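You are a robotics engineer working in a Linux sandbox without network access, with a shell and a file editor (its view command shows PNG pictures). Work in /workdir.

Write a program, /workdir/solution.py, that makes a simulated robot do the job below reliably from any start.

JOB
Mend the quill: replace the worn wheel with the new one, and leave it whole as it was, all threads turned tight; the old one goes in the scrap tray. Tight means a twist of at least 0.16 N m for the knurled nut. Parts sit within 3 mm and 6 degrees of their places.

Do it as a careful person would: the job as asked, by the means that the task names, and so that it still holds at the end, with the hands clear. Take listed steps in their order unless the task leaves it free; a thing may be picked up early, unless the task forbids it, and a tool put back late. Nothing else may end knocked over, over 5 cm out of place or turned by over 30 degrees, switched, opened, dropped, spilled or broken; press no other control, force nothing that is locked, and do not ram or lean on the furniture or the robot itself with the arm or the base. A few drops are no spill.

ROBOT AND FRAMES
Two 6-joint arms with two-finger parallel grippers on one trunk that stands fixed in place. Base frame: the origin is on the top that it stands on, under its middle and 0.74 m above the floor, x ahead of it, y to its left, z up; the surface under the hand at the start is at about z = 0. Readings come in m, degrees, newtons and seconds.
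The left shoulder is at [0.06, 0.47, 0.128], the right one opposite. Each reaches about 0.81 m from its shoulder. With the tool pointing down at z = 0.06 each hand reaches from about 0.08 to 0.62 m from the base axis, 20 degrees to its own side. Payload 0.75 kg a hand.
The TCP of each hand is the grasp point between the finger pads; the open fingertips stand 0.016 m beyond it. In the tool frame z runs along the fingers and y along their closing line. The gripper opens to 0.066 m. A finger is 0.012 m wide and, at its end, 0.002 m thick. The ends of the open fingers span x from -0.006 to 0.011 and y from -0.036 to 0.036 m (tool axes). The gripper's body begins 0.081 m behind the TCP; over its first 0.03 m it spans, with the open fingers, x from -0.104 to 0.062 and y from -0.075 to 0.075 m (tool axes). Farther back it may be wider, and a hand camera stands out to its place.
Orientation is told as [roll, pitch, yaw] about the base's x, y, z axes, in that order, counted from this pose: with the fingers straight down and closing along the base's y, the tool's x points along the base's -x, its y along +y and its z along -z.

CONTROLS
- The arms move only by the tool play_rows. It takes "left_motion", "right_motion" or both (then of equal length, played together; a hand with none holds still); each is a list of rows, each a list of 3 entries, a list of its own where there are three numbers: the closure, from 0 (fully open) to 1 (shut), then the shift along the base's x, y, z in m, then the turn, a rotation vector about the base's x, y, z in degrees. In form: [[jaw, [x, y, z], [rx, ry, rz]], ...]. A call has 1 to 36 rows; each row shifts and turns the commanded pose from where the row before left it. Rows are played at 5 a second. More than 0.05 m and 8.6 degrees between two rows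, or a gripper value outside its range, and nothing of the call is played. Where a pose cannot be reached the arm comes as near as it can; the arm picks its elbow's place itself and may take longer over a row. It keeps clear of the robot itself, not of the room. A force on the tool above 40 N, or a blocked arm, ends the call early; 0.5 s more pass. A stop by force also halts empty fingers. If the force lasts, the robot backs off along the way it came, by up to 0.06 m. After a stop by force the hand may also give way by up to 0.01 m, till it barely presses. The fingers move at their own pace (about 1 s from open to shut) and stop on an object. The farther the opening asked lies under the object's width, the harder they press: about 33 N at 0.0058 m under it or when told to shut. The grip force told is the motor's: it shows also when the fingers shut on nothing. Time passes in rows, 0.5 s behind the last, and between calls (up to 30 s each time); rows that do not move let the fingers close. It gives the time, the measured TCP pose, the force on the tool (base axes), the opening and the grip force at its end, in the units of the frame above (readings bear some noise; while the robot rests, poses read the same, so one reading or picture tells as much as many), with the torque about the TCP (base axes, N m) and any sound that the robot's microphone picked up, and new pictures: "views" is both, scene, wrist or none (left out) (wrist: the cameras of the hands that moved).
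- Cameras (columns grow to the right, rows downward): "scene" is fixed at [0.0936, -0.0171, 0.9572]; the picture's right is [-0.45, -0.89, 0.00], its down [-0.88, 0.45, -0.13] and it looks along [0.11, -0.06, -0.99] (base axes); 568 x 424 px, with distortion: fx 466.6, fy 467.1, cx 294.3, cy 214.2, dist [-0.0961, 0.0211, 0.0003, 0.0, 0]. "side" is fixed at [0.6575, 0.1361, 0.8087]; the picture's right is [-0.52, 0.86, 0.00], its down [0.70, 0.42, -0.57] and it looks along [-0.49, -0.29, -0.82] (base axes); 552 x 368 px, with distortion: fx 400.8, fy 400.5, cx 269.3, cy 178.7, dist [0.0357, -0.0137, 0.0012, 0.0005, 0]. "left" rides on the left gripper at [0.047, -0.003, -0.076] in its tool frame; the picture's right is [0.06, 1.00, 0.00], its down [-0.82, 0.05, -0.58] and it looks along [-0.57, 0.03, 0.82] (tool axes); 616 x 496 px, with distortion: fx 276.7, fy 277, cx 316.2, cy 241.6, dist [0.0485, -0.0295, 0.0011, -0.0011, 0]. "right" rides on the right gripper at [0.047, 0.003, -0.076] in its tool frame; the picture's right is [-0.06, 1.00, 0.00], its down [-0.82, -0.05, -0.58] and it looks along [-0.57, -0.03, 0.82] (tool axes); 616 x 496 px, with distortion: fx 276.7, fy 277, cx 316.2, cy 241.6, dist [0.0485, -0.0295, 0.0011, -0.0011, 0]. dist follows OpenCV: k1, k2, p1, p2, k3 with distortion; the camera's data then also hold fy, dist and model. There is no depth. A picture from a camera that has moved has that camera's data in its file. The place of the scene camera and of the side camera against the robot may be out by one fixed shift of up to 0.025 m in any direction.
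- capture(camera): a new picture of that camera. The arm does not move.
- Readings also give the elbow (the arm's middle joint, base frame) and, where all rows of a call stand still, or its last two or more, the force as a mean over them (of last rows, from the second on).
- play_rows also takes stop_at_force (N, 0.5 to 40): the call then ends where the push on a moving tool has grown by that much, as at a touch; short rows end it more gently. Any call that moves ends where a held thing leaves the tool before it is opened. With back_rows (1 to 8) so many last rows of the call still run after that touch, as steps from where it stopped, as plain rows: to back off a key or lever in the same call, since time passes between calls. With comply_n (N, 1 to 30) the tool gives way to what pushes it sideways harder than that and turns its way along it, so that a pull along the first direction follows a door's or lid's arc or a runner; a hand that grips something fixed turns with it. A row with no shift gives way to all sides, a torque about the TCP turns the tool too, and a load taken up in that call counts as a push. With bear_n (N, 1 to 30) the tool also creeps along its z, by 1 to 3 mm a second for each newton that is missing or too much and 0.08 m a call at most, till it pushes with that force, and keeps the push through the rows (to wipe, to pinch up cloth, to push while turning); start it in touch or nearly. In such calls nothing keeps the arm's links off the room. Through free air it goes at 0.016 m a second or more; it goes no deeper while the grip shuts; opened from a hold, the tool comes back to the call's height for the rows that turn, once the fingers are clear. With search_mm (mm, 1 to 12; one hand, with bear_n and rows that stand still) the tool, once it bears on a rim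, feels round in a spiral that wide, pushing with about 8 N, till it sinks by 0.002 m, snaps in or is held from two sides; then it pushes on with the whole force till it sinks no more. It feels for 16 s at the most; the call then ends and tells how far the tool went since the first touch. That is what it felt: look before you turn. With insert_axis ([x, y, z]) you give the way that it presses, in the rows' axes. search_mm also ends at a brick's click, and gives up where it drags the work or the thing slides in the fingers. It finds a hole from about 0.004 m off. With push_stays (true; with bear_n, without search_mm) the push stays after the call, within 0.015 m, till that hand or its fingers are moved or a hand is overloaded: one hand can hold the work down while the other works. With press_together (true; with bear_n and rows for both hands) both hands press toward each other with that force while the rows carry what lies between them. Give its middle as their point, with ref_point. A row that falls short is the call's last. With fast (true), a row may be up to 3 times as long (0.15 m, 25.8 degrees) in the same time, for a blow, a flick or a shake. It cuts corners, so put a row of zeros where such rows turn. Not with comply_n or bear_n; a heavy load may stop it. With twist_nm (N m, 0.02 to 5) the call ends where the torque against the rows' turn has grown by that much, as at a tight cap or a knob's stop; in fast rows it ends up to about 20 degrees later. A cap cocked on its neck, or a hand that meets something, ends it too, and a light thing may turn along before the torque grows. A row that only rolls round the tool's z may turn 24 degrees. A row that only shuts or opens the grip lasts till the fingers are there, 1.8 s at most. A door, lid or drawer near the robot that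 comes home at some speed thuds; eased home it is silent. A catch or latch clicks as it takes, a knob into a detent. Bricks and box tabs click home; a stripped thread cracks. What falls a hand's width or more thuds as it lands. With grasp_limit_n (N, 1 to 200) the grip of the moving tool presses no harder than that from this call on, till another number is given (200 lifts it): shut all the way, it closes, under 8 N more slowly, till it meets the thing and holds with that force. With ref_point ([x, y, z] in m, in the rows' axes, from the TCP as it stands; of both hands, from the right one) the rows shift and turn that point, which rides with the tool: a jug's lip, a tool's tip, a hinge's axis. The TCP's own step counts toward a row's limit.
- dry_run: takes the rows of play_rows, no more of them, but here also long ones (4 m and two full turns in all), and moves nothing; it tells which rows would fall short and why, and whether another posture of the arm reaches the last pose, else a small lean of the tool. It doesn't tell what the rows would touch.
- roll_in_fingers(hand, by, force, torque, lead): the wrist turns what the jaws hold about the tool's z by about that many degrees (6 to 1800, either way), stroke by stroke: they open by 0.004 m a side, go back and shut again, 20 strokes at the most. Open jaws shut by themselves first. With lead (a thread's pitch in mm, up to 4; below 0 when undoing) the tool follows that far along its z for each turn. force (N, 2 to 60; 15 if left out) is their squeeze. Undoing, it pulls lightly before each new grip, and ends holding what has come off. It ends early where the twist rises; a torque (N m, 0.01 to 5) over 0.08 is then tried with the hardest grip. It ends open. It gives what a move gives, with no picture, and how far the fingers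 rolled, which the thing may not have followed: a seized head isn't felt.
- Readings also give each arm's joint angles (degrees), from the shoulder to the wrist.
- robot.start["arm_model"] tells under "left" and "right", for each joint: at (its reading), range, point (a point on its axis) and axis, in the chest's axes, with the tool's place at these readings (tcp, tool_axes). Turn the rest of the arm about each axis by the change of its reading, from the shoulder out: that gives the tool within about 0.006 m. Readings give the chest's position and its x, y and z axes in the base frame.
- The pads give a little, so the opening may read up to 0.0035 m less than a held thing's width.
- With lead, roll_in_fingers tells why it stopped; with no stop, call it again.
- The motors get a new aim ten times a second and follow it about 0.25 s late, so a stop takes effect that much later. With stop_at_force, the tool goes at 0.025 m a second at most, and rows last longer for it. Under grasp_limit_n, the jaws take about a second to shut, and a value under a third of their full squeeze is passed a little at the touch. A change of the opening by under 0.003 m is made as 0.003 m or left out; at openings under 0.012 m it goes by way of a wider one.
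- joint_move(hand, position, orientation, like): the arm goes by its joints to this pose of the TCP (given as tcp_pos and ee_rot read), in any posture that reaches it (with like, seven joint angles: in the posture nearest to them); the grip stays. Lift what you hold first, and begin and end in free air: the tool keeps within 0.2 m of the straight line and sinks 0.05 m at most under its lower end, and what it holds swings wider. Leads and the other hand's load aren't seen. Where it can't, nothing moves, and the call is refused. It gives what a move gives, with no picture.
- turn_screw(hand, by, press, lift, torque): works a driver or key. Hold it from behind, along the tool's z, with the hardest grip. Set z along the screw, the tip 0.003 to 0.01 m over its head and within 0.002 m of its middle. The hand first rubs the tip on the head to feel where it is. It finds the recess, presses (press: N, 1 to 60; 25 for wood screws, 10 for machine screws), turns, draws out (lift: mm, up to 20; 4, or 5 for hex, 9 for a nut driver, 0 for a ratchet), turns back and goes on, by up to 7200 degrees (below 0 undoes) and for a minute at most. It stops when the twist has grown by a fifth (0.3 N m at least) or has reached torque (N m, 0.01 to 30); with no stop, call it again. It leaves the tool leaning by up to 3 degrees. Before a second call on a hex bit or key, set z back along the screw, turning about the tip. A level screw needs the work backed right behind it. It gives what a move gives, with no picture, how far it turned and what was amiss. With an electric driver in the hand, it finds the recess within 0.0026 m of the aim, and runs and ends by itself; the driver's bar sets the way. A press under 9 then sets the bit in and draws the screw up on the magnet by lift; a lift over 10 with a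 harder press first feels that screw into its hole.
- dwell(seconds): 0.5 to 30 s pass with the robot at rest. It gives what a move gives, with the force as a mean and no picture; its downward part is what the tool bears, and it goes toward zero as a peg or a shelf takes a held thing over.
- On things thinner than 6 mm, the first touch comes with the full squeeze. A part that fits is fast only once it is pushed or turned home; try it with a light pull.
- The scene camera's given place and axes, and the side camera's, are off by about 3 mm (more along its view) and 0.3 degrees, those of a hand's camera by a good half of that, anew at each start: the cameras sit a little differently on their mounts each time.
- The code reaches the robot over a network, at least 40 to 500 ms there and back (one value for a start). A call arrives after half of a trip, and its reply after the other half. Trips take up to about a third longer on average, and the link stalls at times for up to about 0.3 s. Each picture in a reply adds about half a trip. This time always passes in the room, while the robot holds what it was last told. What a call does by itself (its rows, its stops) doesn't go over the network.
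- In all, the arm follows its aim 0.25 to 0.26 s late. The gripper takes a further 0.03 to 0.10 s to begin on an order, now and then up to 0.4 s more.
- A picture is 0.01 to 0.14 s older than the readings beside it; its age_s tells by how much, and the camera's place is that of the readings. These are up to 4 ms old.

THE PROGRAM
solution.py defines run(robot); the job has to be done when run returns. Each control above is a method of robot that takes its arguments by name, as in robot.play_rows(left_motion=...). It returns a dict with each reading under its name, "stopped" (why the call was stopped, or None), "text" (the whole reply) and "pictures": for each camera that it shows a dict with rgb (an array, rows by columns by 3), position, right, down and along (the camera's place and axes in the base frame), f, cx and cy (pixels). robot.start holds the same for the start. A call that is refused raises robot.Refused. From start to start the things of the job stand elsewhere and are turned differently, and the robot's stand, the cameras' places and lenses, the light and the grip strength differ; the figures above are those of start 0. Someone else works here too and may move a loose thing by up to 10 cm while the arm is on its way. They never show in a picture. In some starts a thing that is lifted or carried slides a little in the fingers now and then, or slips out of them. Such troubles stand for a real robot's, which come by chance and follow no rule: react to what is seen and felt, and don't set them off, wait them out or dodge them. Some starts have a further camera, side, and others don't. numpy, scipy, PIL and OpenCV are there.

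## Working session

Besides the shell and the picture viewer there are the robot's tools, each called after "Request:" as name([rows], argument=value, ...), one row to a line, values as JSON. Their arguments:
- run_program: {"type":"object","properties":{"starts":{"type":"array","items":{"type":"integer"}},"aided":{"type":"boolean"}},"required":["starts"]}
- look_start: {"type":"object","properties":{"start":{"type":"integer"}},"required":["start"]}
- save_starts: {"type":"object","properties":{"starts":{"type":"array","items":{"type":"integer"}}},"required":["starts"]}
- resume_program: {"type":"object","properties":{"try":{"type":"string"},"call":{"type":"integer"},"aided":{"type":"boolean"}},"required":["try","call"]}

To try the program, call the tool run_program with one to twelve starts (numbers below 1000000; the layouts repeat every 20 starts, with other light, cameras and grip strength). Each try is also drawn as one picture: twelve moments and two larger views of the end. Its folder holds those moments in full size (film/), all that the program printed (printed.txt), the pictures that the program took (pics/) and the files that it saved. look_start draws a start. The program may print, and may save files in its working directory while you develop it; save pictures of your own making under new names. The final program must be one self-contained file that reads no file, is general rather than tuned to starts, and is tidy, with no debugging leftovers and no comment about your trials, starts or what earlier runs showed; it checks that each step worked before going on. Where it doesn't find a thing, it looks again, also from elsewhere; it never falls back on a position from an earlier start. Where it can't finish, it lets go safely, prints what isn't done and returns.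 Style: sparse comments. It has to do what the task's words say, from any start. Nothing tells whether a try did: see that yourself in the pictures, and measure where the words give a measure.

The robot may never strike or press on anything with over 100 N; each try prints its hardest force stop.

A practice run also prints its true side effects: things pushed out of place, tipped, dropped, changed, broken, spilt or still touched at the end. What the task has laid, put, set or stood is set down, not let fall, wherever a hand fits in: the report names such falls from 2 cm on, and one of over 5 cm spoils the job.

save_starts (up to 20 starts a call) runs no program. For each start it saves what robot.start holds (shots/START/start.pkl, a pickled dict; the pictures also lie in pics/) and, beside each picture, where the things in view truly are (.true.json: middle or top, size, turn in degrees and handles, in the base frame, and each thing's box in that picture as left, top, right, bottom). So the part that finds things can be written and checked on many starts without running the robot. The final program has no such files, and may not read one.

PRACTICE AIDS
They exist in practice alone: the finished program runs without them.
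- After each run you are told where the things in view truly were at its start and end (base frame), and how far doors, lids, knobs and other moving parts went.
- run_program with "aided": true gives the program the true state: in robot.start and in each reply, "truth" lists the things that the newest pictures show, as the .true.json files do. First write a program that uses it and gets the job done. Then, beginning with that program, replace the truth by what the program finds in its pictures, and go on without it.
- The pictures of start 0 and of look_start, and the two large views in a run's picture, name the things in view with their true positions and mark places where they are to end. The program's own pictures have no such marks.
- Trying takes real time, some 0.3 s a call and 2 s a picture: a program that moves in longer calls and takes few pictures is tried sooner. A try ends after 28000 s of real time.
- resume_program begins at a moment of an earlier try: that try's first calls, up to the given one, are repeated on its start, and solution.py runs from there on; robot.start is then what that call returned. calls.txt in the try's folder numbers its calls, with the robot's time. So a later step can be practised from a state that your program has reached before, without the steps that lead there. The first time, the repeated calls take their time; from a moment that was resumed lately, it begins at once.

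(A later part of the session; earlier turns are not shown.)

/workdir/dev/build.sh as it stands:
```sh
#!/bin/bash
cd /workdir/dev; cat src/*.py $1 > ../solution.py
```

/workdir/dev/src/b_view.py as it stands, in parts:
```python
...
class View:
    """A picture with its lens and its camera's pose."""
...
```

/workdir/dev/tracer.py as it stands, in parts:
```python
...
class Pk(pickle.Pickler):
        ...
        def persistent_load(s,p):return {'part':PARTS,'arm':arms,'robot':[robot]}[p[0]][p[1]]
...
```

```bash
cd /workdir/dev/src; cat f_bench.py
```

```text
# ---------------------------------------------------------------- finding things and getting about

# The hand as nested prisms in its own frame: least x, greatest x, half width, and the z where each ends.
HAND = np.array([[-0.006, 0.013, 0.041, 0.016], [-0.02, 0.025, 0.055, -0.012], [-0.025, 0.03, 0.075, -0.045],
                 [-0.104, 0.062, 0.075, -0.075], [-0.135, 0.07, 0.075, -0.111]])
LOAD = np.array([[-0.03, 0.03, 0.036, 0.034]])
LEANS = np.arange(-35, 51, 5) * DEG


def ring(xy, radius, z):
    return circle(radius, z, "", count=24).points + np.r_[xy[:2], 0]


def column(xy, radius, foot, top):
    return np.vstack([ring(xy, radius, z) for z in np.arange(top, foot, -0.015)])


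class Bench:
    """What is known of the bench, and the ways to look it over and move about it."""

    def __init__(self, robot):
        self.robot = robot
        self.arms = [Arm(robot, "left"), Arm(robot, "right")]
        self.gains = View(robot.start["pictures"]["scene"]).balance()
        self.quill, self.axis, self.tray, self.worker, self.before = None, BENCH_MIDDLE, None, None, None
        self.stack, self.places, self.fallen = [WORN, FLANGE, NUT], {}, set()
        self.fixtures, self.spots = column((0, 0), 0.05, 0, 0.5), np.zeros((0, 2))

    def obstacles(self, but=None):
        """Points on what stands about; low things are charted lower than they are, to let the fingers near them."""
        points = [ring(top, part.radius, top[2] - 0.004) for part, top in self.places.items() if part is not but]
        points += [column(self.axis, part.radius + 0.003, part.seat, part.seat + part.height)
                   for part in self.stack if part is not but]
        if self.tray is not None:
            rim = rectangle(-TRAY_HALF[0], *TRAY_HALF, TRAY_RIM - 0.004, 16, "").points
            points.append(apply(self.tray, np.vstack([rim, -0.03 * UP])))
        return np.vstack([self.fixtures, *points])

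    def solids(self):
        return BODY + [(part.radius + 0.001, part.seat, part.seat + part.height) for part in self.stack]

    @staticmethod
    def room(pose, obstacles, loaded=False):
        """The least distance between the hand and the obstacles."""
        x, y, z = apply(inv(pose), obstacles).T[:, :, None]
        least, greatest, half, end = np.vstack([HAND, LOAD] if loaded else [HAND]).T
        beyond = np.stack([np.maximum(least - x, x - greatest), np.abs(y) - half, z - end])
        return (norm(np.maximum(beyond, 0), axis=0) + np.minimum(beyond.max(0), 0)).min()

    def stances(self, arm, xy, part, leans, pose_at, cost=lambda yaw, lean: 0.0):
        """The yaws and leans at which the arm gets to pose_at(yaw, lean) near xy with room for the hand, best first."""
        obstacles, facing, options = self.obstacles(but=part), arm.facing(xy), []
        obstacles = obstacles[norm(obstacles[:, :2] - xy, axis=1) < 0.35]
        for turn, lean in itertools.product(np.arange(-160, 161, 5) * DEG, leans):
            price = cost(facing + turn, lean) + 0.004 * abs(turn) + 0.02 * max(abs(turn) - 2, 0)
            if price < np.inf:
                pose = pose_at(facing + turn, lean)
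                room = self.room(pose, np.vstack([obstacles, -UP]))
                if room > 0.002:
                    options.append((price - min(room, 0.02), facing + turn, lean, pose[2, 3]))
        return ((yaw, lean) for _, yaw, lean, z in sorted(options) if arm.reaches(xy, z, yaw, lean))

    def travel(self, arm, target, part=None):
        """Bring the hand to a pose, over whatever is in the way."""
        start, end, obstacles = arm.posture(arm.pose), arm.posture(target), self.obstacles(but=part)
        count = int(max(norm((end - start)[:2]) / 0.025, abs(end - start)[3:].max() / (16 * DEG))) + 1
        way = [hand_pose(point[:2], *point[2:]) for point in np.linspace(start, end, count + 1)]
        heights = []
        for pose in way:
            while pose[2, 3] < CRUISE and self.room(pose, obstacles, bool(arm.held)) < 0.03:
                pose = raised(pose, min(0.01, CRUISE - pose[2, 3]))
            heights.append(pose[2, 3])
        heights = np.minimum(np.maximum.accumulate(heights), np.maximum.accumulate(heights[::-1])[::-1])
        way = [raised(pose, z - pose[2, 3]) for pose, z in zip(way, heights)]
        if norm((end - start)[:2]) < 0.02 and abs(end - start)[3:].max() < 20 * DEG:
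            way = []
        elif heights[0] > start[2] + 0.01:
            arm.move(way[0])
        if not arm.move(*way[1:-1], *way[-1:] * bool(heights[-1] > end[2] + 0.005), target, pace=0.04):
            raise Setback(f"the {arm.side} arm met something on its way")

    def park(self, arm):
        home = hand_pose(arm.pivots[1, :2] * [1, 1.05] + [0.33, 0], 0.25, 0)
        if norm(gap(arm.pose, home)[:3]) > 0.04:
            self.travel(arm, home)

    def views(self):
        """Pictures of the bench, from one place after another."""
        for arm in self.arms:
            self.park(arm)
        yield View(self.robot.capture(camera="scene")["pictures"]["scene"], self.gains)
        for arm, other in (self.arms, self.arms[::-1]):
            for turn, distance in ((20, 0.25), (50, 0.25), (80, 0.25), (65, 0.42), (40, 0.42)):
                yaw = -np.sign(arm.pivots[1, 1]) * turn * DEG
                self.park(other)
                self.travel(arm, hand_pose(arm.pivots[1, :2] + distance * heading(yaw), 0.26, yaw))
                yield arm.look()

    def survey(self):
        """Find the quill, and chart what stands tall and where the bench is bare."""
        for view in self.views():
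            self.before = self.before or view
            (score, self.axis, yaw), = find_plate(view, BENCH_MIDDLE, BENCH_HALF * 0.75, np.arange(0, 360, 6) * DEG)
            if score > 0.95:
                break
        else:
            raise Trouble("the quill was not found")
        self.quill = frame(spin(UP * yaw), [*self.axis, 0])
        self.worker = min(self.arms, key=lambda arm: norm(self.axis - arm.pivots[1, :2]))
        step = 0.005
        grid = grid_about(BENCH_MIDDLE, BENCH_HALF + 0.1, step)
        tints, wood, _ = wood_and_red(view, grid, 0)
        solid = cv2.morphologyEx(np.uint8(~wood), cv2.MORPH_CLOSE, np.ones((3, 3)))
        solid = cv2.morphologyEx(solid, cv2.MORPH_OPEN, cv2.getStructuringElement(cv2.MORPH_ELLIPSE, (17, 17)))
        # Large pale things are the leaflet, which slopes back from its foot, and the wall.
        pale = (solid > 0) & (cv2.dilate(cv2.blur(tints[..., 0], (13, 13)), np.ones((13, 13))) > 0.25)
        slope = np.dstack([grid, np.minimum(1.5 * step * cv2.distanceTransform(solid, cv2.DIST_L2, 5), 0.27)])
        plate = [np.insert(grid_about((0, 0), PLATE_HALF, 0.01).reshape(-1, 2), 2, PLATE_TOP - 0.005, 1),
                 rectangle(-PLATE_HALF[0], *PLATE_HALF, PLATE_TOP - 0.005, 16, "").points,
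                 *(ring(BOLT_AT * signs, 0.006, 0.008)[::4] for signs in itertools.product((-1, 1), repeat=2))]
        body = [column(self.axis, radius + 0.003, foot, top) for radius, foot, top in [*BODY, (0.006, 0.12, STUD_TOP)]]
        self.fixtures = np.vstack([self.fixtures, slope[::3, ::3][pale[::3, ::3]], apply(self.quill, np.vstack(plate)), *body])
        self.spots = grid[::2, ::2][step * cv2.distanceTransform(np.uint8(wood), cv2.DIST_L2, 5)[::2, ::2] > 0.055]
        if not any(self.notice(other, NEW, BENCH_MIDDLE, BENCH_HALF) for other in itertools.chain([view], self.views())):
            raise Trouble("the new wheel was not found")
        self.notice_tray(view, BENCH_MIDDLE, BENCH_HALF) or self.locate_tray()

    def notice(self, view, part, centre, half):
        """Note where a loose part lies, if the view shows it."""
        for score, xy in part.spot(view, centre[:2], half, count=3):
            rivals = [other.spot(view, xy, 0.004)[0][0] for other in PARTS if other is not part]
            if score > max(0.58, *rivals) and norm(xy - self.axis) > 0.045:
                self.places[part] = np.r_[xy, part.height]
                return True
        return False

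    def notice_tray(self, view, centre, half):
        tray, share = find_tray(view, centre, half)
        if share > 0.25:
            self.tray = tray
        return share > 0.25

    def changes(self, view, part):
        """Where the bench has come to look like a part since the survey, likeliest first."""
        step, z = 0.002, 0.7 * part.height + 0.003
        grid = grid_about(BENCH_MIDDLE, BENCH_HALF + 0.08, step)
        (now, shown), (then, _) = view.plan(view.shades, grid, z), self.before.plan(self.before.shades, grid, z)
        stack = [(other.radius + 0.002, other.seat, other.seat + other.height) for other in PARTS]
        shown &= ~behind(view.pose[:3, 3], np.insert(grid, 2, z, 2).reshape(-1, 3), self.quill, stack).reshape(shown.shape)
        for other, top in self.places.items():
            shown &= norm(grid - top[:2], axis=2) > other.radius + 0.003
        signs = np.float32(np.tanh((contrast(now, then) / 0.25) ** 2) * likeness(now, part.zones[-1][2]) * shown)
        score = np.subtract(*(cv2.GaussianBlur(signs, (0, 0), size * part.radius / step) for size in (0.6, 1.5)))
        score *= np.exp(-(norm(grid - self.axis, axis=2) / 0.45) ** 2)
        return [grid[cell] for cell in peaks(score, 3, 15) if score[cell] > 0.06]

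    def guesses(self, part):
        """Places where a lost part may lie, from one view after another."""
        if part in self.places:
            yield self.places.pop(part)[:2]
        for count, view in enumerate(self.views()):
            if count == 0:
                yield from self.changes(view, part)
            if self.notice(view, part, BENCH_MIDDLE, BENCH_HALF):
                yield self.places.pop(part)[:2]
            if count == 0:
                yield from self.axis + 0.06 * heading(np.arange(8) * np.pi / 4).T

    def locate_tray(self):
        if not any(self.notice_tray(view, BENCH_MIDDLE, BENCH_HALF) for view in self.views()):
            raise Trouble("the scrap tray was not found")

    def sight(self, arm, rough=False):
        """Look at the quill, and correct the arm's idea of its own pose by it."""
        view, pose, seen = arm.look(), arm.pose, self.quill
        arm.find_fingers(view)
        if rough:
            (_, xy, yaw), = find_plate(view, self.axis, 0.07, bearing(seen[:3, 0]) + np.arange(-9, 10, 3) * DEG, (0.94, 1, 1.06))
            seen = frame(spin(UP * yaw), [*xy, 0])
        edges = PLATE[~behind(view.pose[:3, 3], apply(seen, PLATE.points), seen, self.solids())]
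        if rough:
            seen = fit_edges(view, edges, seen, np.r_[[0.02] * 3, [0.1] * 3], [6, 4, 3])[0]
        if NUT in self.stack:
            edges += circle(0.0051, STUD_TOP, "light", count=24)
        reaches, sigma = ([10, 6, 4, 3, 2, 2], 0.01) if len(arm.sightings) < 3 else ([4, 3, 2, 2], 0.004)
        seen, share, information = fit_edges(view, edges, seen, np.repeat([sigma, 4 * sigma], 3), reaches,
                                             pivot=(seen @ inv(self.quill) @ pose)[:3, 3])
        if share > 0.7:
            arm.learn(self.quill @ inv(seen) @ pose, information)
            view.pose = arm.pose @ arm.mount
        return view, share > 0.7

    def calibrate(self, arm, lean=0.0):
        """Sight the quill from several sides, ending over it."""
        if arm.sightings:
            return
        arm.grip(FULL_OPENING)
        facing = arm.facing(self.axis)
        for back, aside, z, turn in ((0.05, 0, 0.24, 0), (0.06, 0.07, 0.21, -35), (0.06, -0.07, 0.21, 35), (0.1, 0, 0.19, 0),
                                     (0.03, 0, 0.2, 0), (0, 0, 0.17, 0)):
            xy = self.axis - (back + 0.15 * lean) * heading(facing) + aside * heading(facing + np.pi / 2)
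            while arm.span(hand_pose(xy, z, facing + turn * DEG, lean)) > REACH + 0.005:
                xy = xy - 0.01 * heading(facing)
            self.travel(arm, hand_pose(xy, z, facing + turn * DEG, lean))
            self.sight(arm, rough=not arm.sightings)
        if len(arm.sightings) < 3:
            raise Trouble(f"the {arm.side} hand's camera could not make out the quill")
```

```bash
cd /workdir/dev/src; cat g_job.py
```

```text
# ---------------------------------------------------------------- handling the parts

FOUND = 1.1
PAD_ENDS = np.array([[-0.001, 0, TIP], [0.011, 0, TIP]])


def reaching(part, lie, yaw, lean=0.0):
    """The tool's pose with the flat of its fingertips either side of a part that lies so."""
    tilt, hand = norm(lie[:2, 2]), hand_pose((0, 0), 0, yaw, lean)
    pad = [0.0015 + max(0.003 * tilt, 0.007 * np.sin(lean)), 0, TIP - part.bite - part.waist - 0.006 * tilt]
    hand[:3, 3] = apply(lie, UP * part.waist) - hand[:3, :3] @ pad
    return raised(hand, max(part.foot(lie) + 0.0025 - apply(hand, PAD_ENDS)[:, 2].min(), 0))


def setting(arm, xy, floor, yaw):
    """The tool's pose that has the held part on a floor, as nearly upright as the hand can lean."""
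    hand = hand_pose((0, 0), 0, yaw, np.clip(arm.lean, LEANS[0], LEANS[-1]))
    lowest = min(arm.held.foot(hand @ arm.grasp), *apply(hand, PAD_ENDS)[:, 2])
    return frame(hand[:3, :3], np.r_[xy - arm.held.middle(hand @ arm.grasp)[:2], floor - lowest])


def holding(grasp, top, yaw):
    """The tool's pose that has the grasped part upright with its top at this point."""
    axis = grasp[:3, 2]
    side = np.array([0, 1, 0]) - axis * axis[1]
    side /= norm(side)
    return frame(spin(UP * yaw), top) @ inv(frame(np.c_[np.cross(side, axis), side, axis], grasp[:3, 3]))


class Handling(Bench):
    """Picking parts up and setting them down."""

    def engage(self, arm):
        """Clear the way for an arm and have it ready; gives its yaw and lean at the quill."""
        self.park(next(other for other in self.arms if other is not arm))
        facing = arm.facing(self.axis)
        lean = 0.0
        while arm is not self.worker and arm.span(hand_pose(self.axis, CRUISE, facing, lean)) > REACH - 0.01 and lean < 0.6:
            lean += 5 * DEG
        self.calibrate(arm, lean)
        return facing, lean

    def locate(self, part):
        """Find a lost part, and how it lies from three sides."""
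        for xy in self.guesses(part):
            guess = frame(place=[*xy, part.height + 0.01])
            for arm in sorted(self.arms, key=lambda arm: norm(xy - arm.pivots[1, :2]) - 0.1 * bool(arm.sightings)):
                poses = self.outlooks(arm, xy, part)
                if poses:
                    self.engage(arm)
                    arm.grip(FULL_OPENING)
                    views = []
                    for pose in poses:
                        self.travel(arm, pose)
                        views.append(arm.look())
                    lie, score = part.lie(views, guess, 0.022)
                    middle = part.middle(lie)
                    if score > FOUND and norm(middle[:2] - self.axis) > 0.034:
                        self.places[part] = middle * [1, 1, 2] - UP * part.foot(lie)
                        return lie
                    break
        raise Trouble(f"the {part.name} was not found")

    def outlooks(self, arm, xy, part):
        """Poses on three sides of a place from which the hand camera has it in clear view."""
        obstacles, outline, poses = self.obstacles(), ring(xy, 0.7 * part.radius, part.height), []
        for lean, turn in itertools.product((0, 15 * DEG, 30 * DEG), np.arange(-110, 111, 10) * DEG):
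            yaw = arm.facing(xy) + turn
            pose = hand_pose(xy - (0.025 + 0.16 * lean) * heading(yaw), CRUISE - 0.005, yaw, lean)
            if (arm.span(pose) < REACH and self.room(pose, obstacles) > 0.015
                    and not behind((pose @ arm.mount)[:3, 3], outline, self.quill, self.solids()).any()):
                poses.append(pose)
            if turn > 105 * DEG and len(poses) > 4:
                return [poses[k] for k in (0, len(poses) // 2, -1)]
        return []

    def way_to(self, arm, part, lie):
        """The best yaw and lean to take a part at: across its width, and so that it can be set down upright."""
        def cost(yaw, lean):
            x, y, z = (inv(hand_pose((0, 0), 0, yaw, lean)) @ lie)[:3, 2]
            upright = np.arctan2(-x, -z)
            if abs(y) > 0.97:
                return 0.12 - 0.5 * (abs(y) - 1) + 0.06 * abs(lean)
            if abs(y) > (0.12 if part.radius > 0.025 else 0.26):
                return np.inf
            unrighted = abs(upright - np.clip(upright, LEANS[0], LEANS[-1]))
            return (0.08 * abs(y) + 0.012 * bool(lean) + 0.03 * abs(lean) + 0.01 * abs(upright)
                    + 0.02 * unrighted + 0.1 * max(unrighted - 0.6, 0))

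        poses = self.stances(arm, part.middle(lie)[:2], part, LEANS, lambda *stance: reaching(part, lie, *stance), cost)
        return next(poses, None)

    def way_down(self, arm, xy):
        """The best yaw to set the held part down at."""
        part, lean = arm.held, np.clip(arm.lean, LEANS[0], LEANS[-1])
        return next(self.stances(arm, xy, part, [lean], lambda yaw, _: setting(arm, xy, TRAY_FLOOR, yaw)), [None])[0]

    @staticmethod
    def close_on(arm, part, width):
        arm.relax()
        if abs(arm.grip(0) - width + 0.001) > 0.003:
            raise Setback(f"the fingers missed the {part.name}")

    @staticmethod
    def come_round(arm, part, pose, height):
        """Bring the open fingers down round a part from this far above."""
        arm.settle(raised(pose, height + 0.008), 0.0012, 0.004, DEG, tries=4)
        if arm.lower(raised(pose, 0.002), 0.005) > 0.003:
            raise Setback(f"the fingers met something above the {part.name}")

    @staticmethod
    def hold(arm, part, lie):
        """Note that the part is held; the fingers have squared it up in their closing direction."""
        grasp = inv(arm.pose) @ lie
        axis = grasp[:3, 2] * ([0, 1, 0] if abs(grasp[1, 2]) > 0.7 else [1, 0, 1])
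        axis /= norm(axis)
        arm.held, arm.width = part, arm.opening
        arm.grasp = along(axis, part.middle(grasp) * [1, 0, 1] + axis * part.height / 2)

    def take(self, arm, part, lie, yaw, lean):
        pose = reaching(part, lie, yaw, lean)
        self.come_round(arm, part, pose, part.bite + part.radius * norm(lie[:2, 2]))
        arm.settle(pose, 0.001, 0.0015, 0.7 * DEG, tries=4)
        self.close_on(arm, part, part.height if abs(pose[:3, 1] @ lie[:3, 2]) > 0.7 else 2 * part.radius)
        self.hold(arm, part, lie)

    @staticmethod
    def examine(arm):
        """Measure how the part sits in the fingers."""
        view = arm.look()
        view.pose = arm.mount
        steps = offsets_grid(np.arange(-20, 21) * 0.0005, [0], np.arange(-8, 20) * 0.001, [0], np.arange(-3, 4) * 6 * DEG, [0])
        steps = steps[steps[:, 2] < TIP + 0.002 - arm.grasp[2, 3]]
        if len(steps) and abs(arm.lean) < 50 * DEG and abs(arm.grasp[1, 2]) < 0.7:
            grasp, share = arm.held.fit(view, arm.grasp, np.r_[0.002, 0.0007, 0.002, 0.3 * DEG, 2 * DEG, 0], steps)
            if share > 0.55:
                arm.grasp = grasp
        view.pose = arm.pose @ arm.mount
        return view

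    @staticmethod
    def lift(arm, height):
        if not arm.move(raised(arm.pose, height), pace=0.015):
            raise Setback(f"the {arm.side} hand was held back")

    def release(self, arm, height):
        arm.held = None
        arm.grip(min(arm.opening + 0.013, FULL_OPENING))
        self.lift(arm, height + 0.02)

    @staticmethod
    def measure(view, part, top):
        """The exact pose of an upright part whose top is about there."""
        ray = (top - view.pose[:3, 3]) / (top - view.pose[:3, 3])[2]
        steps = offsets_grid(*[np.arange(-8, 9) * 0.0008] * 2, np.arange(-3, 7) * 0.002)
        steps = np.c_[steps[:, :2], np.zeros((len(steps), 4))] + np.outer(steps[:, 2], np.r_[ray, 0, 0, 0])
        pose, share = part.fit(view, frame(place=top), np.r_[0.002, 0.002, 0.002, 0, 0, 0], steps)
        if share < 0.55:
            raise Setback(f"the {part.name} could not be made out")
        return pose

    def pick(self, arm, part, lie, yaw, lean):
        """Pick a loose part up; False if it lies elsewhere than was thought."""
        arm.grip(min(2 * part.radius + 0.022, FULL_OPENING))
        height = part.bite + part.radius * norm(lie[:2, 2])
        for above in (0.07, height + 0.016):
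            self.travel(arm, raised(reaching(part, lie, yaw, lean), above), part)
            view = arm.look()
            if part in self.fallen:
                lie, score = part.lie([view], lie, 0.01, known=True)
                if score < 0.8 * FOUND:
                    return False
            elif above < 0.07:
                lie = self.measure(view, part, lie[:3, 3])
            elif not self.notice(view, part, lie[:3, 3], 0.14):
                self.fallen.add(part)
                return False
            elif norm((self.places[part] - lie[:3, 3])[:2]) > 0.02:
                return False
            else:
                lie = frame(place=self.places[part])
        self.take(arm, part, lie, yaw, lean)
        del self.places[part]
        self.lift(arm, 0.04)
        return True

    def put(self, arm, xy, floor, yaw):
        """Set the held part down from just above the place; one that is not yet upright tips over by itself."""
        part, pose = arm.held, setting(arm, xy, floor, yaw)
        if arm.lower(raised(pose, 0.008), 0.009) > 0.012 or arm.lower(raised(pose, -0.012)) > 0.021:
            self.lift(arm, 0.03)
            raise Setback(f"something is in the way of the {part.name}")
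        lie = pose @ arm.grasp
        self.places[part] = np.r_[xy, floor + part.height]
        self.fallen = self.fallen - {part} if lie[2, 2] > 0.98 else self.fallen | {part}
        self.release(arm, part.bite + part.radius * norm(lie[:2, 2]))

    def free_spot(self, arm, taker):
        """A bare place near the quill with room for the hand, in easy reach of the arm that is to take the part."""
        spots = self.spots
        gaps = KDTree(self.obstacles()[:, :2]).query(spots)[0]
        out = norm(spots - taker.pivots[1, :2], axis=1)
        cost = norm(spots - self.axis, axis=1) + 3 * np.maximum(0.09 - gaps, 0) + 2 * np.maximum(np.abs(out - 0.37) - 0.08, 0)
        near = norm(spots - arm.pivots[1, :2], axis=1) < 0.55 + 0.17 * abs(np.sin(np.clip(arm.lean, LEANS[0], LEANS[-1])))
        for k in np.argsort(cost):
            yaw = self.way_down(arm, spots[k]) if near[k] and gaps[k] > 0.05 else None
            if yaw is not None:
                return spots[k], yaw
        raise Trouble(f"there is no room to put the {arm.held.name} down")

    def put_aside(self, arm, taker):
        part = arm.held
        for _ in range(4):
            xy, yaw = self.free_spot(arm, taker)
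            self.travel(arm, setting(arm, xy, 0.045, yaw))
            view = self.examine(arm)
            for other in set(self.places) - self.fallen:
                self.notice(view, other, xy, 0.08)
            if norm(self.obstacles()[:, :2] - xy, axis=1).min() > 0.04:
                return self.put(arm, xy, 0, yaw)
        raise Setback(f"no free place was found for the {part.name}")

    def fetch(self, part, taker, leeway=4 * DEG):
        """Get a loose part into this arm's hand, with no more lean than leeway; if need be by way of a better place."""
        for _ in range(8):
            if part not in self.places:
                self.fallen.add(part)
            lie = self.locate(part) if part in self.fallen else frame(place=self.places[part])
            for arm in sorted(self.arms, key=lambda arm: arm is not taker):
                stance = self.way_to(arm, part, lie)
                if stance:
                    break
            else:
                raise Trouble(f"the {part.name} lies where no hand gets at it")
            self.engage(arm)
            if self.pick(arm, part, lie, *stance):
                if arm is taker and abs(arm.lean) < leeway and abs(arm.grasp[1, 2]) < 0.7:
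                    return self.fallen.discard(part)
                self.put_aside(arm, taker)
        raise Setback(f"the {part.name} could not be picked up")


# ---------------------------------------------------------------- the job

WHOLE = [NEW, FLANGE, NUT]
SWEEP, TURN, PITCH, THREAD = 160 * DEG, 360 * DEG, 0.00175, 0.0106
NUT_CLEAR, TIGHT_READING, SEATED = 0.044, 0.28, 0.0028
SHIFTS = [np.zeros(2)] * 2 + [size * heading(k * 2.4) for k, size in enumerate(np.linspace(0.001, 0.0025, 8))]


class Job(Handling):
    def __init__(self, robot):
        super().__init__(robot)
        self.scrapped, self.tight, self.jammed = False, False, False

    def seat(self, part, lift=0.0):
        return frame(place=[*self.axis, part.seat + part.height + lift])

    def inspect(self, part):
        """Look whether a part is the topmost on the spindle; gives how far above its seat it stands, or None."""
        arm = self.worker
        self.travel(arm, hand_pose(self.axis, CRUISE, *self.engage(arm)))
        if arm.opening < min(2 * part.radius + 0.01, FULL_OPENING - 0.002):
            arm.grip(min(2 * part.radius + 0.014, FULL_OPENING))
        view = self.sight(arm)[0]
        steps = offsets_grid([0], [0], np.arange(-0.002, STUD_TOP + 0.003 - part.seat, 0.0005), [0], [0], [0])
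        pose, share = part.fit(view, self.seat(part), np.r_[0.0003, 0.0003, 0.002, 0, 0, 0], steps)
        self.stack = [other for other in self.stack if other is not part]
        if share < 0.4 or not part.shows(view, pose[:3, 3]):
            return None
        self.stack.append(part)
        self.places.pop(part, None)
        self.fallen.discard(part)
        return pose[2, 3] - self.seat(part)[2, 3]

    def round_nut(self):
        """Bring the worker's fingers round the nut; gives its height above its seat, or None if it is gone."""
        arm = self.worker
        lift = self.inspect(NUT)
        if lift is not None:
            lift = np.clip(lift, 0, THREAD)
            self.come_round(arm, NUT, reaching(NUT, self.seat(NUT, lift), arm.facing(self.axis)), NUT.bite)
        return lift

    def grip_nut(self, lift, twist):
        arm = self.worker
        arm.relax()
        arm.grip(NUT_CLEAR)
        if not arm.roll_to(twist):
            raise Setback("the fingers met something beside the nut")
        arm.settle(reaching(NUT, self.seat(NUT, lift), arm.posture(arm.pose)[3]), 0.001, 0.0015, 0.7 * DEG, 6)
        self.close_on(arm, NUT, 2 * NUT.radius)

    def wrench(self, step, count):
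        """Turn the gripped nut in small steps, giving the twist that the wrist feels, while the fingers stay round it."""
        arm = self.worker
        start, felt = arm.pose, []
        for _ in range(count):
            arm.roll_to(arm.twist + step)
            felt.append(-arm.torque[2] * np.sign(step))
            yield felt
            if norm(gap(start, arm.pose)[:2]) > 0.003:
                return

    def loosen(self, lift):
        for _ in range(6):
            self.grip_nut(lift, -SWEEP)
            if any(len(felt) > 5 and max(felt[-3:]) < 0.16 for felt in self.wrench(8 * DEG, 14)):
                return
        raise Trouble("the nut does not come loose")

    def unscrew(self):
        """Turn the nut off stroke by stroke; near the thread's end it is tried with a light pull after each short turn."""
        arm = self.worker
        lift = self.round_nut()
        if lift is None:
            return
        least = THREAD if lift < SEATED else THREAD - 0.002
        lift *= lift > SEATED
        if lift < least:
            self.loosen(lift)
            lift += (arm.twist + SWEEP) / TURN * PITCH
        else:
            self.grip_nut(lift, -SWEEP)
        for _ in range(24):
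            self.hold(arm, NUT, self.seat(NUT, min(lift, THREAD)))
            if lift > least and self.draw_off(arm, 0.008):
                return
            arm.held = None
            if arm.twist > SWEEP - 20 * DEG:
                self.grip_nut(min(lift, THREAD), -SWEEP)
            angle = min(SWEEP - arm.twist, max(least - lift, 0) / PITCH * TURN + 70 * DEG)
            arm.roll_to(arm.twist + angle, rise=angle / TURN * PITCH)
            if arm.opening < 2 * NUT.radius - 0.004:
                raise Setback("the fingers slipped off the nut")
            lift += angle / TURN * PITCH
        raise Setback("the nut does not come off")

    def draw_off(self, arm, pull):
        """Slide the held part up off the spindle; False, and no longer held, if it stays when the aim is pull above it."""
        part, start = arm.held, arm.pose
        way = STUD_TOP + 0.014 - (start @ arm.grasp)[2, 3] + part.height
        risen, refused, strain = 0.0, 0.0, np.zeros(6)
        while risen < way - 0.004:
            wanted = 0.005 if risen < 0.003 or refused else 0.01
            moved = arm.move(raised(start, risen + wanted), pace=0.005)
            rise = arm.pose[2, 3] - start[2, 3] - risen
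            risen += rise
            refused, strain = (refused + wanted - rise, strain + arm.unspent) if rise < wanted / 3 else (0.0, np.zeros(6))
            if not moved or refused > pull:
                arm.held, arm.lag = None, arm.lag + strain * moved
                arm.relax()
                return False
        self.stack.remove(part)
        return True

    def strip(self, arm, part):
        """Take the flange or a wheel off the spindle."""
        lift = self.inspect(part)
        if lift is None:
            return
        yaw, lean = self.engage(arm)
        lie = self.seat(part, lift * (lift > SEATED))
        pose = reaching(part, lie, yaw, lean)
        if arm is not self.worker:
            arm.grip(FULL_OPENING)
            self.travel(arm, raised(pose, CRUISE - pose[2, 3]))
        arm.move(raised(pose, part.bite + 0.018), pace=0.012)
        if arm is not self.worker or lift > SEATED:
            lie = self.measure(arm.look(), part, lie[:3, 3])
        self.take(arm, part, lie, yaw, lean)
        if not self.draw_off(arm, 0.024):
            raise Setback(f"the {part.name} does not come off")

    def tray_arm(self):
        return min(self.arms, key=lambda arm: norm(self.tray[:2, 3] - arm.pivots[1, :2]))

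    def remove(self, part):
        if part is NUT:
            self.unscrew()
        else:
            self.strip(self.tray_arm() if part is WORN else self.worker, part)
        self.jammed = False
        if part is not WORN and self.worker.held:
            self.put_aside(self.worker, self.worker)

    def scrap(self, part):
        arm = next((arm for arm in self.arms if arm.held), self.tray_arm())
        if not arm.held:
            try:
                self.fetch(part, arm, leeway=75 * DEG)
            except Trouble:
                self.scrapped = self.in_tray(next(self.views()), part)
                if self.scrapped:
                    return
                raise
        for _ in range(4):
            yaw = self.way_down(arm, self.tray[:2, 3])
            if yaw is None:
                break
            self.travel(arm, setting(arm, self.tray[:2, 3] - (0.02 + 0.07 * arm.lean) * heading(yaw), 0.068, yaw), part)
            tray, share = find_tray(self.examine(arm), self.tray[:2, 3], 0.12, pull=1.0)
            if share > 0.15 and norm((tray - self.tray)[:2, 3]) < 0.015:
                self.travel(arm, setting(arm, tray[:2, 3], 0.048, yaw), part)
                self.put(arm, tray[:2, 3], TRAY_FLOOR, yaw)
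                self.lift(arm, 0.05)
                self.scrapped = self.in_tray(arm.look(), part) or self.in_tray(next(self.views()), part)
                if self.scrapped:
                    return
                break
            self.locate_tray()
        raise Setback(f"the {part.name} did not get into the tray")

    def in_tray(self, view, part):
        (score, xy), = part.spot(view, self.tray[:2, 3], 0.07, in_tray=True)
        _, wood, red = wood_and_red(view, grid_about(xy, 0.045, 0.002), TRAY_FLOOR)
        return score > 0.55 and red.sum() > max(wood.sum(), 0.1 * red.size)

    def slide_on(self, part, entry, end):
        """Lower the held part over the spindle: its foot finds the edge at the height entry and goes down to end."""
        arm = self.worker
        yaw, through = arm.facing(self.axis), max(entry - 0.006, end - 0.004)

        def pose(foot, shift=(0, 0)):
            return holding(arm.grasp, np.r_[self.axis + shift, foot + part.height], yaw)

        self.travel(arm, pose(STUD_TOP + 0.02))
        for shift in SHIFTS:
            self.examine(arm)
            arm.settle(pose(STUD_TOP + 0.011, shift), 0.001, 0.004)
            if arm.lower(pose(entry + 0.006, shift), 0.005) < 0.003:
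                arm.settle(pose(entry + 0.004, shift), 0.0004, 0.002, 0.4 * DEG)
                foot = through + arm.lower(pose(through, shift), 0.002)
                if end < through and foot < entry - 0.003:
                    foot = end - 0.006 + arm.lower(pose(end - 0.006, shift), 0.004)
                if foot < (entry + end) / 2 and foot < end + 0.006:
                    return
            arm.move(raised(arm.pose, pose(STUD_TOP + 0.012)[2, 3] - arm.pose[2, 3]), pace=0.006)
        raise Setback(f"the {part.name} does not go on")

    def fit_on(self, part):
        self.fetch(part, self.worker)
        self.slide_on(part, *((STUD_TOP, NUT.seat + THREAD) if part is NUT else (SHOULDER_TOP, part.seat)))
        self.release(self.worker, part.bite)
        self.stack.append(part)
        if part is not NUT:
            self.check(part)

    def check(self, part):
        lift = self.inspect(part)
        self.jammed = lift is not None and part is not NUT and lift > SEATED

    def screw_down(self, part):
        arm = self.worker
        lift, met = self.round_nut(), False
        if lift is None:
            return
        for _ in range(14):
            self.grip_nut(lift, SWEEP)
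            if met and any(len(felt) > 2 and np.mean(felt[-3:]) > TIGHT_READING for felt in self.wrench(-3 * DEG, 14)):
                break
            if lift > THREAD - 0.0025:
                arm.lower(raised(arm.pose, -0.006), stay=True)
            before = arm.twist
            met = not arm.roll_to(-SWEEP, 9 * DEG, rise=-(before + SWEEP) / TURN * PITCH, twist_nm=0.15)
            lift = max(lift - (SWEEP - arm.twist) / TURN * PITCH, 0)
        else:
            raise Setback("the nut does not get tight")
        arm.relax()
        self.release(arm, part.bite)
        lift = self.inspect(part)
        self.tight, self.jammed = lift is not None and lift < SEATED, lift is not None and lift >= SEATED

    def next_step(self):
        """What is to be done next, and to which part."""
        if self.jammed or self.stack != WHOLE[:len(self.stack)]:
            return self.remove, self.stack[-1]
        if not self.scrapped:
            return self.scrap, WORN
        if self.stack != WHOLE:
            return self.fit_on, WHOLE[len(self.stack)]
        return self.screw_down, NUT

    def clear_hands(self):
        for arm in self.arms:
            if arm.held:
                self.put_aside(arm, self.tray_arm() if arm.held is WORN else self.worker)
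            elif arm.pose[2, 3] < CRUISE - 0.015:
                arm.grip(FULL_OPENING)
                self.lift(arm, min(0.06, CRUISE - arm.pose[2, 3]))

    def recover(self, part):
        """After a setback: free the hands, and see whether the part is on the spindle or where else."""
        self.fallen.add(part)
        self.clear_hands()
        if part not in self.places:
            self.check(part)
        if part not in self.stack and part not in self.places:
            self.locate(part)

    def work(self):
        if self.worker is None:
            self.survey()
        doubtful = None
        for _ in range(40):
            step, part = (self.recover, doubtful) if doubtful else self.next_step()
            try:
                step(part)
                doubtful = None
            except (Setback, self.robot.Refused) as setback:
                print(f"Trying again: {setback}")
                doubtful = part
            if self.tight:
                return
        raise Trouble("too many setbacks")

    def left_undone(self):
        tasks = [(WORN not in self.stack, "taking the worn wheel off"), (self.scrapped, "putting it in the scrap tray")]
        tasks += [(self.stack[:k + 1] == WHOLE[:k + 1], f"fitting the {part.name}") for k, part in enumerate(WHOLE)]
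        return [task for done, task in tasks + [(self.tight, "tightening the nut")] if not done]

    def withdraw(self):
        """Set down what is still held, if need be where the hand is, and take the hands away."""
        for _ in range(2):
            try:
                self.clear_hands()
                for arm in self.arms:
                    self.park(arm)
                return
            except (Trouble, Setback, self.robot.Refused):
                for arm in self.arms:
                    if arm.held:
                        arm.held = None
                        arm.lower(raised(arm.pose, -arm.pose[2, 3]), 0.006)
                        arm.grip(min(arm.opening + 0.013, FULL_OPENING))


def run(robot):
    job = Job(robot)
    try:
        job.work()
    except (Trouble, Setback, robot.Refused) as trouble:
        print(f"Stopped: {trouble}")
    job.withdraw()
    undone = job.left_undone()
    print("Not done: " + ", ".join(undone) if undone else "The quill is mended and the worn wheel is in the scrap tray.")
```

```bash
cd /workdir/dev; cat tracer.py; echo ------; cat chaos.py; echo ------; cat drops.py; echo -----; cat tr.sh ev.sh wr.sh; sed -i 's/^FOUND = 1.1/FOUND = 1.3/' src/g_job.py; ./build.sh tracer.py; python3 -c "import ast;ast.parse(open('../solution.py').read())"; python3 -m pyflakes ../solution.py 2>&1 | head
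```

```text
import pickle,sys,io,os,time
np.set_printoptions(suppress=True,linewidth=220,legacy="1.25")
def fmt(g):return np.r_[g[:3]*1000,g[3:]/DEG].round(2)
LOG=open('trace.txt','w');SHOTS=[];JOB=[None];NCALL=[0]
def log(*a):print(*a,file=LOG,flush=True)
def where():
    f=sys._getframe(2);o=[]
    while f:
        n=f.f_code.co_name
        if n in('run','main','work'):break
        if not n.startswith(('_','<')) and n not in('call','send','play'):o.append(n)
        f=f.f_back
    return '.'.join(o[::-1][-4:])
_call0=Arm.call
def _call(self,name,**k):
    try:return _call0(self,name,**k)
    finally:
        NCALL[0]+=1;r=self.reply;J=JOB[0];P=self.pose;ax=np.r_[J.axis,0] if J.axis is not None else np.zeros(3)
        s='%d t%.0f %s %-38s'%(NCALL[0],r['time_s'],self.side[0],where())
        pos=self.posture(P);s+=' tcp %s yaw %.0f tilt %s'%(((P[:3,3]-ax)*1e3).round(1),pos[3]/DEG,(P[:2,2]/DEG).round(1))
        if self.held:G=P@self.grasp;s+=' foot %s ax %s'%(((apply(G,[0,0,-self.held.height])-ax)*1e3).round(1),(G[:2,2]/DEG).round(1))
        log(s,'F',self.force,'Tz',self.torque[2],'op',self.opening,r[self.side+'_finger_force'],r['stopped'] or '',*[f'{k}={v}' for k,v in r.items() if not k.startswith(('left','right','chest','time_s','stopped','text','pictures','truth'))])
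Arm.call=_call
_look0=Arm.look
def _look(self):
    v=_look0(self);SHOTS.append(dict(tag=where(),n=NCALL[0],pic=self.reply['pictures'][self.side],cam=v.pose.copy(),pose=self.pose,mount=self.mount.copy(),truth=self.reply.get('truth'),grasp=self.grasp,held=self.held and self.held.name,axis=JOB[0].axis,Q=JOB[0].quill))
    if self.reply.get('truth'):log('   truth',[(t['name'][:6],t['centre'],t.get('tilt')) for t in self.reply['truth'] if 'centre' in t and t['name'][:4] in('new ','worn','knur','whee','scra')])
    return v
Arm.look=_look
def wrap(cls,name,show):
    f=getattr(cls,name)
    def _w(self,*a,**k):
        pre=self.pose if isinstance(self,Arm) else None
        r=f(self,*a,**k);log('   ',name,show(self,a,r,pre));return r
    setattr(cls,name,_w)
wrap(Arm,'learn',lambda s,a,r,pre:'surprise %s'%fmt(gap(pre,a[0])))
wrap(Part,'fit',lambda s,a,r,pre:'%s moved %s share %.2f'%(s.name,fmt(gap(a[1],r[0])),r[1]))
wrap(Bench,'sight',lambda s,a,r,pre:r[1])
wrap(Bench,'notice',lambda s,a,r,pre:'%s %s %s'%(a[1].name,r,s.places.get(a[1],np.zeros(1)).round(4)))
wrap(Bench,'notice_tray',lambda s,a,r,pre:'%s %s'%(r,s.tray is not None and s.tray[:2,3]))
wrap(Handling,'way_to',lambda s,a,r,pre:r and (np.array(r)/DEG).round())
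wrap(Part,'lie',lambda s,a,r,pre:'%s mid %s axis %s tilt %.0f score %.2f'%(s.name,((s.middle(r[0])-np.r_[JOB[0].axis,0])*1e3).round(1),r[0][:3,2].round(2),np.arccos(r[0][2,2])/DEG,r[1]))
wrap(Bench,'changes',lambda s,a,r,pre:[((x-s.axis)*1e3).round() for x in r])
class Pk(pickle.Pickler):
    def persistent_id(s,o):
        if isinstance(o,Part):return('part',PARTS.index(o))
        if isinstance(o,Arm):return('arm',JOB[0].arms.index(o))
        if o is JOB[0].robot:return('robot',0)
def checkpoint(name):
    J=JOB[0];log('=== checkpoint',name,'call',NCALL[0])
    Pk(open(f'ck_{name}.pkl','wb')).dump((J.__dict__,[{k:v for k,v in a.__dict__.items() if k!='reply'} for a in J.arms],NCALL[0]))
def restore(robot,path):
    J=Job.__new__(Job);arms=[Arm.__new__(Arm),Arm.__new__(Arm)]
    class U(pickle.Unpickler):
        def persistent_load(s,p):return {'part':PARTS,'arm':arms,'robot':[robot]}[p[0]][p[1]]
    d,ad,NCALL[0]=U(open(path,'rb')).load();J.__dict__.update(d)
    for a,x in zip(arms,ad):a.__dict__.update(x);a.reply=robot.start
    JOB[0]=J;return J
class Rob:
    def __init__(s,r):s.r=r;s.start=r.start;s.Refused=r.Refused
    def __getattr__(s,n):return getattr(s.r,n)
    def capture(s,**k):
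        NCALL[0]+=1;r=s.r.capture(**k);log(NCALL[0],'capture');SHOTS.append(dict(tag='scene',n=NCALL[0],pic=r['pictures'][k['camera']],truth=r.get('truth')));return r
def ck(name,label):
    f=getattr(Job,name)
    def _w(self,*a,**k):checkpoint(label(a));return f(self,*a,**k)
    setattr(Job,name,_w)
for _n in('remove','fit_on','scrap','screw_down','slide_on','recover'):ck(_n,lambda a,n=_n:'%s_%s_%d'%(n,a[0].name[:3],NCALL[0]))
wrap(Job,'inspect',lambda s,a,r,pre:'%s %s'%(a[0].name,r))
wrap(Job,'in_tray',lambda s,a,r,pre:'%s %s'%(r,WORN.spot(a[0],s.tray[:2,3],.07,True)))
wrap(Arm,'lower',lambda s,a,r,pre:'left %.1f'%(r*1e3))
wrap(Bench,'travel',lambda s,a,r,pre:'miss %s'%fmt(gap(a[1],a[0].pose)))
MOVES=[]
_play=Arm.play
def _p(self,aims,*a,**k):
    q0,l0=self.joints.copy(),self.lag.copy();r=_play(self,aims,*a,**k)
    if r and len(aims)>1:MOVES.append(dict(side=self.side,q0=q0,l0=l0,aims=np.array(aims),q1=self.joints.copy(),held=self.held and self.held.name,tag=where(),off=self.offsets.copy()))
    return r
Arm.play=_p
_print=print
def print(*a,**k):
    _print(*a,**k)
    if 'file' not in k:log('!!!',*a)
_init=Job.__init__
def _i(self,robot):_init(self,robot);JOB[0]=self
Job.__init__=_i
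_run=run
def main(robot):_run(robot)
def finish(J):
    try:J.work()
    except Trouble as e:print('Stopped',e)
    J.withdraw();print(J.left_undone())
def run(robot):
    try:main(Rob(robot))
    finally:pickle.dump(SHOTS,open('shots.pkl','wb'));pickle.dump(MOVES,open('moves.pkl','wb'))
------


RNG=np.random.default_rng(int(time.time()*1000)%2**31);CH=dict(rows=None,drops=0,target=None,max=8,p=.8,setbacks=0)
_hold=Handling.hold
def _h(arm,part,top,lean):
    _hold(arm,part,top,lean)
    CH['rows']=int(RNG.integers(0,11)) if part in CH['target'] and RNG.random()<CH['p'] and CH['drops']<CH['max'] else None
Handling.hold=staticmethod(_h)
_send=Arm.send
def _s(self,steps,**o):
    w=where()
    if self.held and CH['rows'] is not None and ('travel' in w or ('draw_off' in w and RNG.random()<.1)):
        if CH['rows']<len(steps):
            k=CH['rows'];CH['rows']=None;CH['drops']+=1;CH['setbacks']=0;part=self.held;self.held=None
            if len(steps)>1 and k==0:k=1
            st=(steps+[np.zeros(6)]*3)[:k+3][-36:];jaw=1-(2*part.radius+.004)/FULL_OPENING
            self.call('play_rows',**{self.side+'_motion':[[self.jaw if i<k else jaw,s[:3].tolist(),(s[3:]/DEG).tolist()] for i,s in enumerate(st)]})
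            for s in st:self.aimed=spin(s[3:])@self.aimed
            self.lag=np.zeros(6);self.grip(0);at=self.pose[:3,3]-np.r_[JOB[0].axis,0]
            r=self.robot.capture(camera='scene');CH['last']=(part.name,w,at.round(3))
            log('DROP',part.name,w,at.round(3))
            raise Setback(f"the {part.name} slipped out of the fingers")
        CH['rows']-=len(steps)
    return _send(self,steps,**o)
Arm.send=_s
_rec=Job.recover
def _r(self,part):
    CH['setbacks']+=1
    if CH['setbacks']>CH.get('patience',2):raise Trouble('chaos: gave up')
    _rec(self,part)
    if 'last' in CH:
        v=next(self.views());T=SHOTS[-1]['truth'] or []
        q=[t for t in self.robot.start['truth'] if t['name'][:4] in('knur','worn')];me=[t for t in T if part.name.split()[0] in t['name']]
        log('LAND',*CH.pop('last'),'->',[(np.round(np.array(t['centre'])-np.r_[q[0]['centre'][:2],0],3),t['tilt'],t['foot_top_z']) for t in me if 'centre' in t],'call',NCALL[0])
Job.recover=_r
def main(robot):
    CH['target']=[[NUT],[FLANGE],[NEW,WORN],[NUT]][int(RNG.integers(0,4))];log('target',[p.name for p in CH['target']])
    _run(robot)
------


RNG=np.random.default_rng(int(time.time()*1000)%2**31)
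KEY={NUT:'knur',FLANGE:'whee',WORN:'worn',NEW:'new '}
def true_of(T,part):return next((t for t in T or [] if t['name'][:4]==KEY[part] and 'centre' in t),None)
def main(robot):
    J=Job(robot);J.survey();arm=J.worker
    q=np.array((true_of(robot.start['truth'],NUT) or true_of(robot.start['truth'],WORN))['centre'][:2]);shift=J.axis-q
    for part in(NUT,FLANGE,WORN,NEW):
        for attempt in range(4):
            try:
                if part in J.stack:J.unscrew() if part is NUT else J.strip(arm,part)
                else:J.fetch(part,arm)
                d=heading(RNG.uniform(0,2*np.pi));r=RNG.uniform(.015,.075);yaw=arm.facing(J.axis)
                J.travel(arm,holding(arm.grasp,np.r_[J.axis+r*d,.15+part.height],yaw))
                v=np.r_[d*RNG.choice([-1,1])*RNG.uniform(0,.02),0].tolist();arm.held=None;jaw=1-(2*part.radius+.004)/FULL_OPENING
                arm.call('play_rows',**{arm.side+'_motion':[[arm.jaw,v,[0,0,0]],[jaw,v,[0,0,0]],[jaw,[0,0,0],[0,0,0]]]});arm.grip(FULL_OPENING);J.lift(arm,.02)
            except Setback as e:
                log('setback',e);J.places.pop(part,None);J.clear_hands()
            except Trouble as e:break
            next(J.views());t=true_of(SHOTS[-1]['truth'],part);SHOTS[-1].update(case=(part.name,attempt),axis=J.axis,Q=J.quill,shift=shift,stack=[p.name for p in J.stack],places={p.name:x for p,x in J.places.items()},tray=J.tray)
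            if t is None:log('LAND',part.name,None);break
            c=np.array(t['centre']);rel=c[:2]-q;log('LAND',part.name,rel.round(3),t['tilt'],t['foot_top_z'],'call',NCALL[0])
            if norm(rel)<.004:
                if part not in J.stack:J.stack.append(part)
                continue
            if part in J.stack:J.stack.remove(part)
            xy=c[:2]+shift;J.places[part]=np.r_[xy,t['foot_top_z'][1]]
            if t['tilt']==0 and norm(rel)>.11 and attempt<3:continue
            f=arm.facing(xy)
            for back,side in((-.03,.07),(-.03,-.07),(.04,0),(-.04,0)):
                pose=hand_pose(xy-back*heading(f)+side*heading(f+np.pi/2),.17,f)
                if arm.span(pose)<REACH:
                    J.travel(arm,pose);arm.look();SHOTS[-1].update(case=(part.name,attempt),shift=shift,stack=[p.name for p in J.stack])
            break
        if part in J.stack:break
-----
#!/bin/bash
# tr.sh RUN from to
awk -v a=$2 -v b=$3 '/^[0-9]/{n=$1} n>=a&&n<=b' /workdir/runs/$1/trace.txt | sed -E "s/\('(new|wheel|knur|worn|scra)[^']*', /(\1 /g; s/ +/ /g; s/\[ /[/g; s/ \]/]/g; s/, / /g; s/ stops so far.*//; s/; the commanded pose.*//" | cut -c1-${4:-210}
for r in "$@"; do echo "== $r"; grep -h '===\|!!!\|stopped\|^ *inspect\|^ *in_tray' /workdir/runs/$r/trace.txt | sed -E 's/ +/ /g; s/=== checkpoint ([a-z_0-9]+).*/\1/; s/^([0-9]+) t[0-9]+ (.) ([a-z_.]+) tcp.*stopped in row [0-9]+ \([a-z ]*\): (.{25}).*/STOP \1 \3 \4/; s/(\.[0-9]{4})[0-9]+/\1/g; s/ ?in_tray ([A-Za-z]+) \[\(([0-9.]+).*/tray \1 \2/; s/ ?inspect /i:/' | tr '\n' '|' ; echo; done
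for r in "$@"; do echo -n "$r:"; grep -h 'wrench\|STOP\|torque grew' /workdir/runs/$r/trace.txt | sed -E 's/\[ +/[/g' | awk '{for(i=1;i<=NF;i++){if($i=="Tz")t=$(i+1);if($i=="yaw")y=$(i+1);if($i=="op")f=$(i+2)}; if($1>p+1)printf "\n   [%d grip %s]",$1,f; p=$1; printf " %s:%s",y,t; if(/grew/)printf " STOP"}END{print ""}'; done
python3.13: No module named pyflakes
```

Request:
run_program(starts=[36], aided=true)

```text
start 36: the program crashed; ended at 4 s after 3 calls; force stops 0; side effects: none; picture: runs/021_start36/film.png
truly, at the start (base frame, m): new wheel middle [0.197, 0.289, 0.016], turned -94.0 degrees; wheel flange middle [0.265, 0.1, 0.113], turned -90.0 degrees; knurled nut middle [0.265, 0.1, 0.126], turned -90.0 degrees; worn wheel middle [0.265, 0.1, 0.092], turned -90.0 degrees; scrap tray top [0.231, -0.121, 0.004], turned -119.0 degrees; leaflet middle [0.525, 0.239, 0.133], turned -103.0 degrees; dust mask middle [0.62, 0.59, 0.032], turned -65.0 degrees
truly, at the end (base frame, m): new wheel middle [0.197, 0.289, 0.016], turned -94.0 degrees; wheel flange middle [0.265, 0.1, 0.113], turned -90.0 degrees; knurled nut middle [0.265, 0.1, 0.126], turned -90.0 degrees; worn wheel middle [0.265, 0.1, 0.092], turned -90.0 degrees; scrap tray top [0.231, -0.121, 0.004], turned -119.0 degrees; leaflet middle [0.525, 0.239, 0.133], turned -103.0 degrees; dust mask middle [0.62, 0.59, 0.032], turned -65.0 degrees; tape measure middle [0.64, -0.37, 0.033], turned -120.0 degrees; torch middle [0.63, -0.78, 0.022], turned -78.0 degrees
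Traceback (most recent call last):
  File "solution.py", line 1631, in run
    try:main(Rob(robot))
        ~~~~^^^^^^^^^^^^
  File "solution.py", line 1625, in main
    def main(robot):_run(robot)
                    ~~~~^^^^^^^
  File "solution.py", line 1530, in run
    job.work()
    ~~~~~~~~^^
  File "solution.py", line 1497, in work
    step(part)
    ~~~~^^^^^^
  File "solution.py", line 1603, in _w
    def _w(self,*a,**k):checkpoint(label(a));return f(self,*a,**k)
                        ~~~~~~~~~~^^^^^^^^^^
  File "solution.py", line 1588, in checkpoint
    Pk(open(f'ck_{name}.pkl','wb')).dump((J.__dict__,[{k:v for k,v in a.__dict__.items() if k!='reply'} for a in J.arms],NCALL[0]))
    ~~~~~~~~~~~~~~~~~~~~~~~~~~~~~~~~~~~~^^^^^^^^^^^^^^^^^^^^^^^^^^^^^^^^^^^^^^^^^^^^^^^^^^^^^^^^^^^^^^^^^^^^^^^^^^^^^^^^^^^^^^^^^^^
_pickle.PicklingError: Can't pickle <class '<run_path>.View'>: import of module '<run_path>' failed
```

```bash
cd /workdir/dev; python3 - <<'E'
s=open('tracer.py').read()
s=s.replace("        if o is JOB[0].robot:return('robot',0)","        if o is JOB[0].robot:return('robot',0)\n        if isinstance(o,View):return('view',{k:v for k,v in o.__dict__.items() if k not in('shades','channels')})")
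s=s.replace("        def persistent_load(s,p):return {","        def persistent_load(s,p):\n            if p[0]=='view':v=View.__new__(View);v.__dict__.update(p[1],channels={});return v\n            return {")
open('tracer.py','w').write(s)
E
./build.sh tracer.py; df -h /workdir | tail -1; du -sh /workdir/runs
```

```text
/dev/vda        252G  4.2G   77G   6% /
2.7G	/workdir/runs
```

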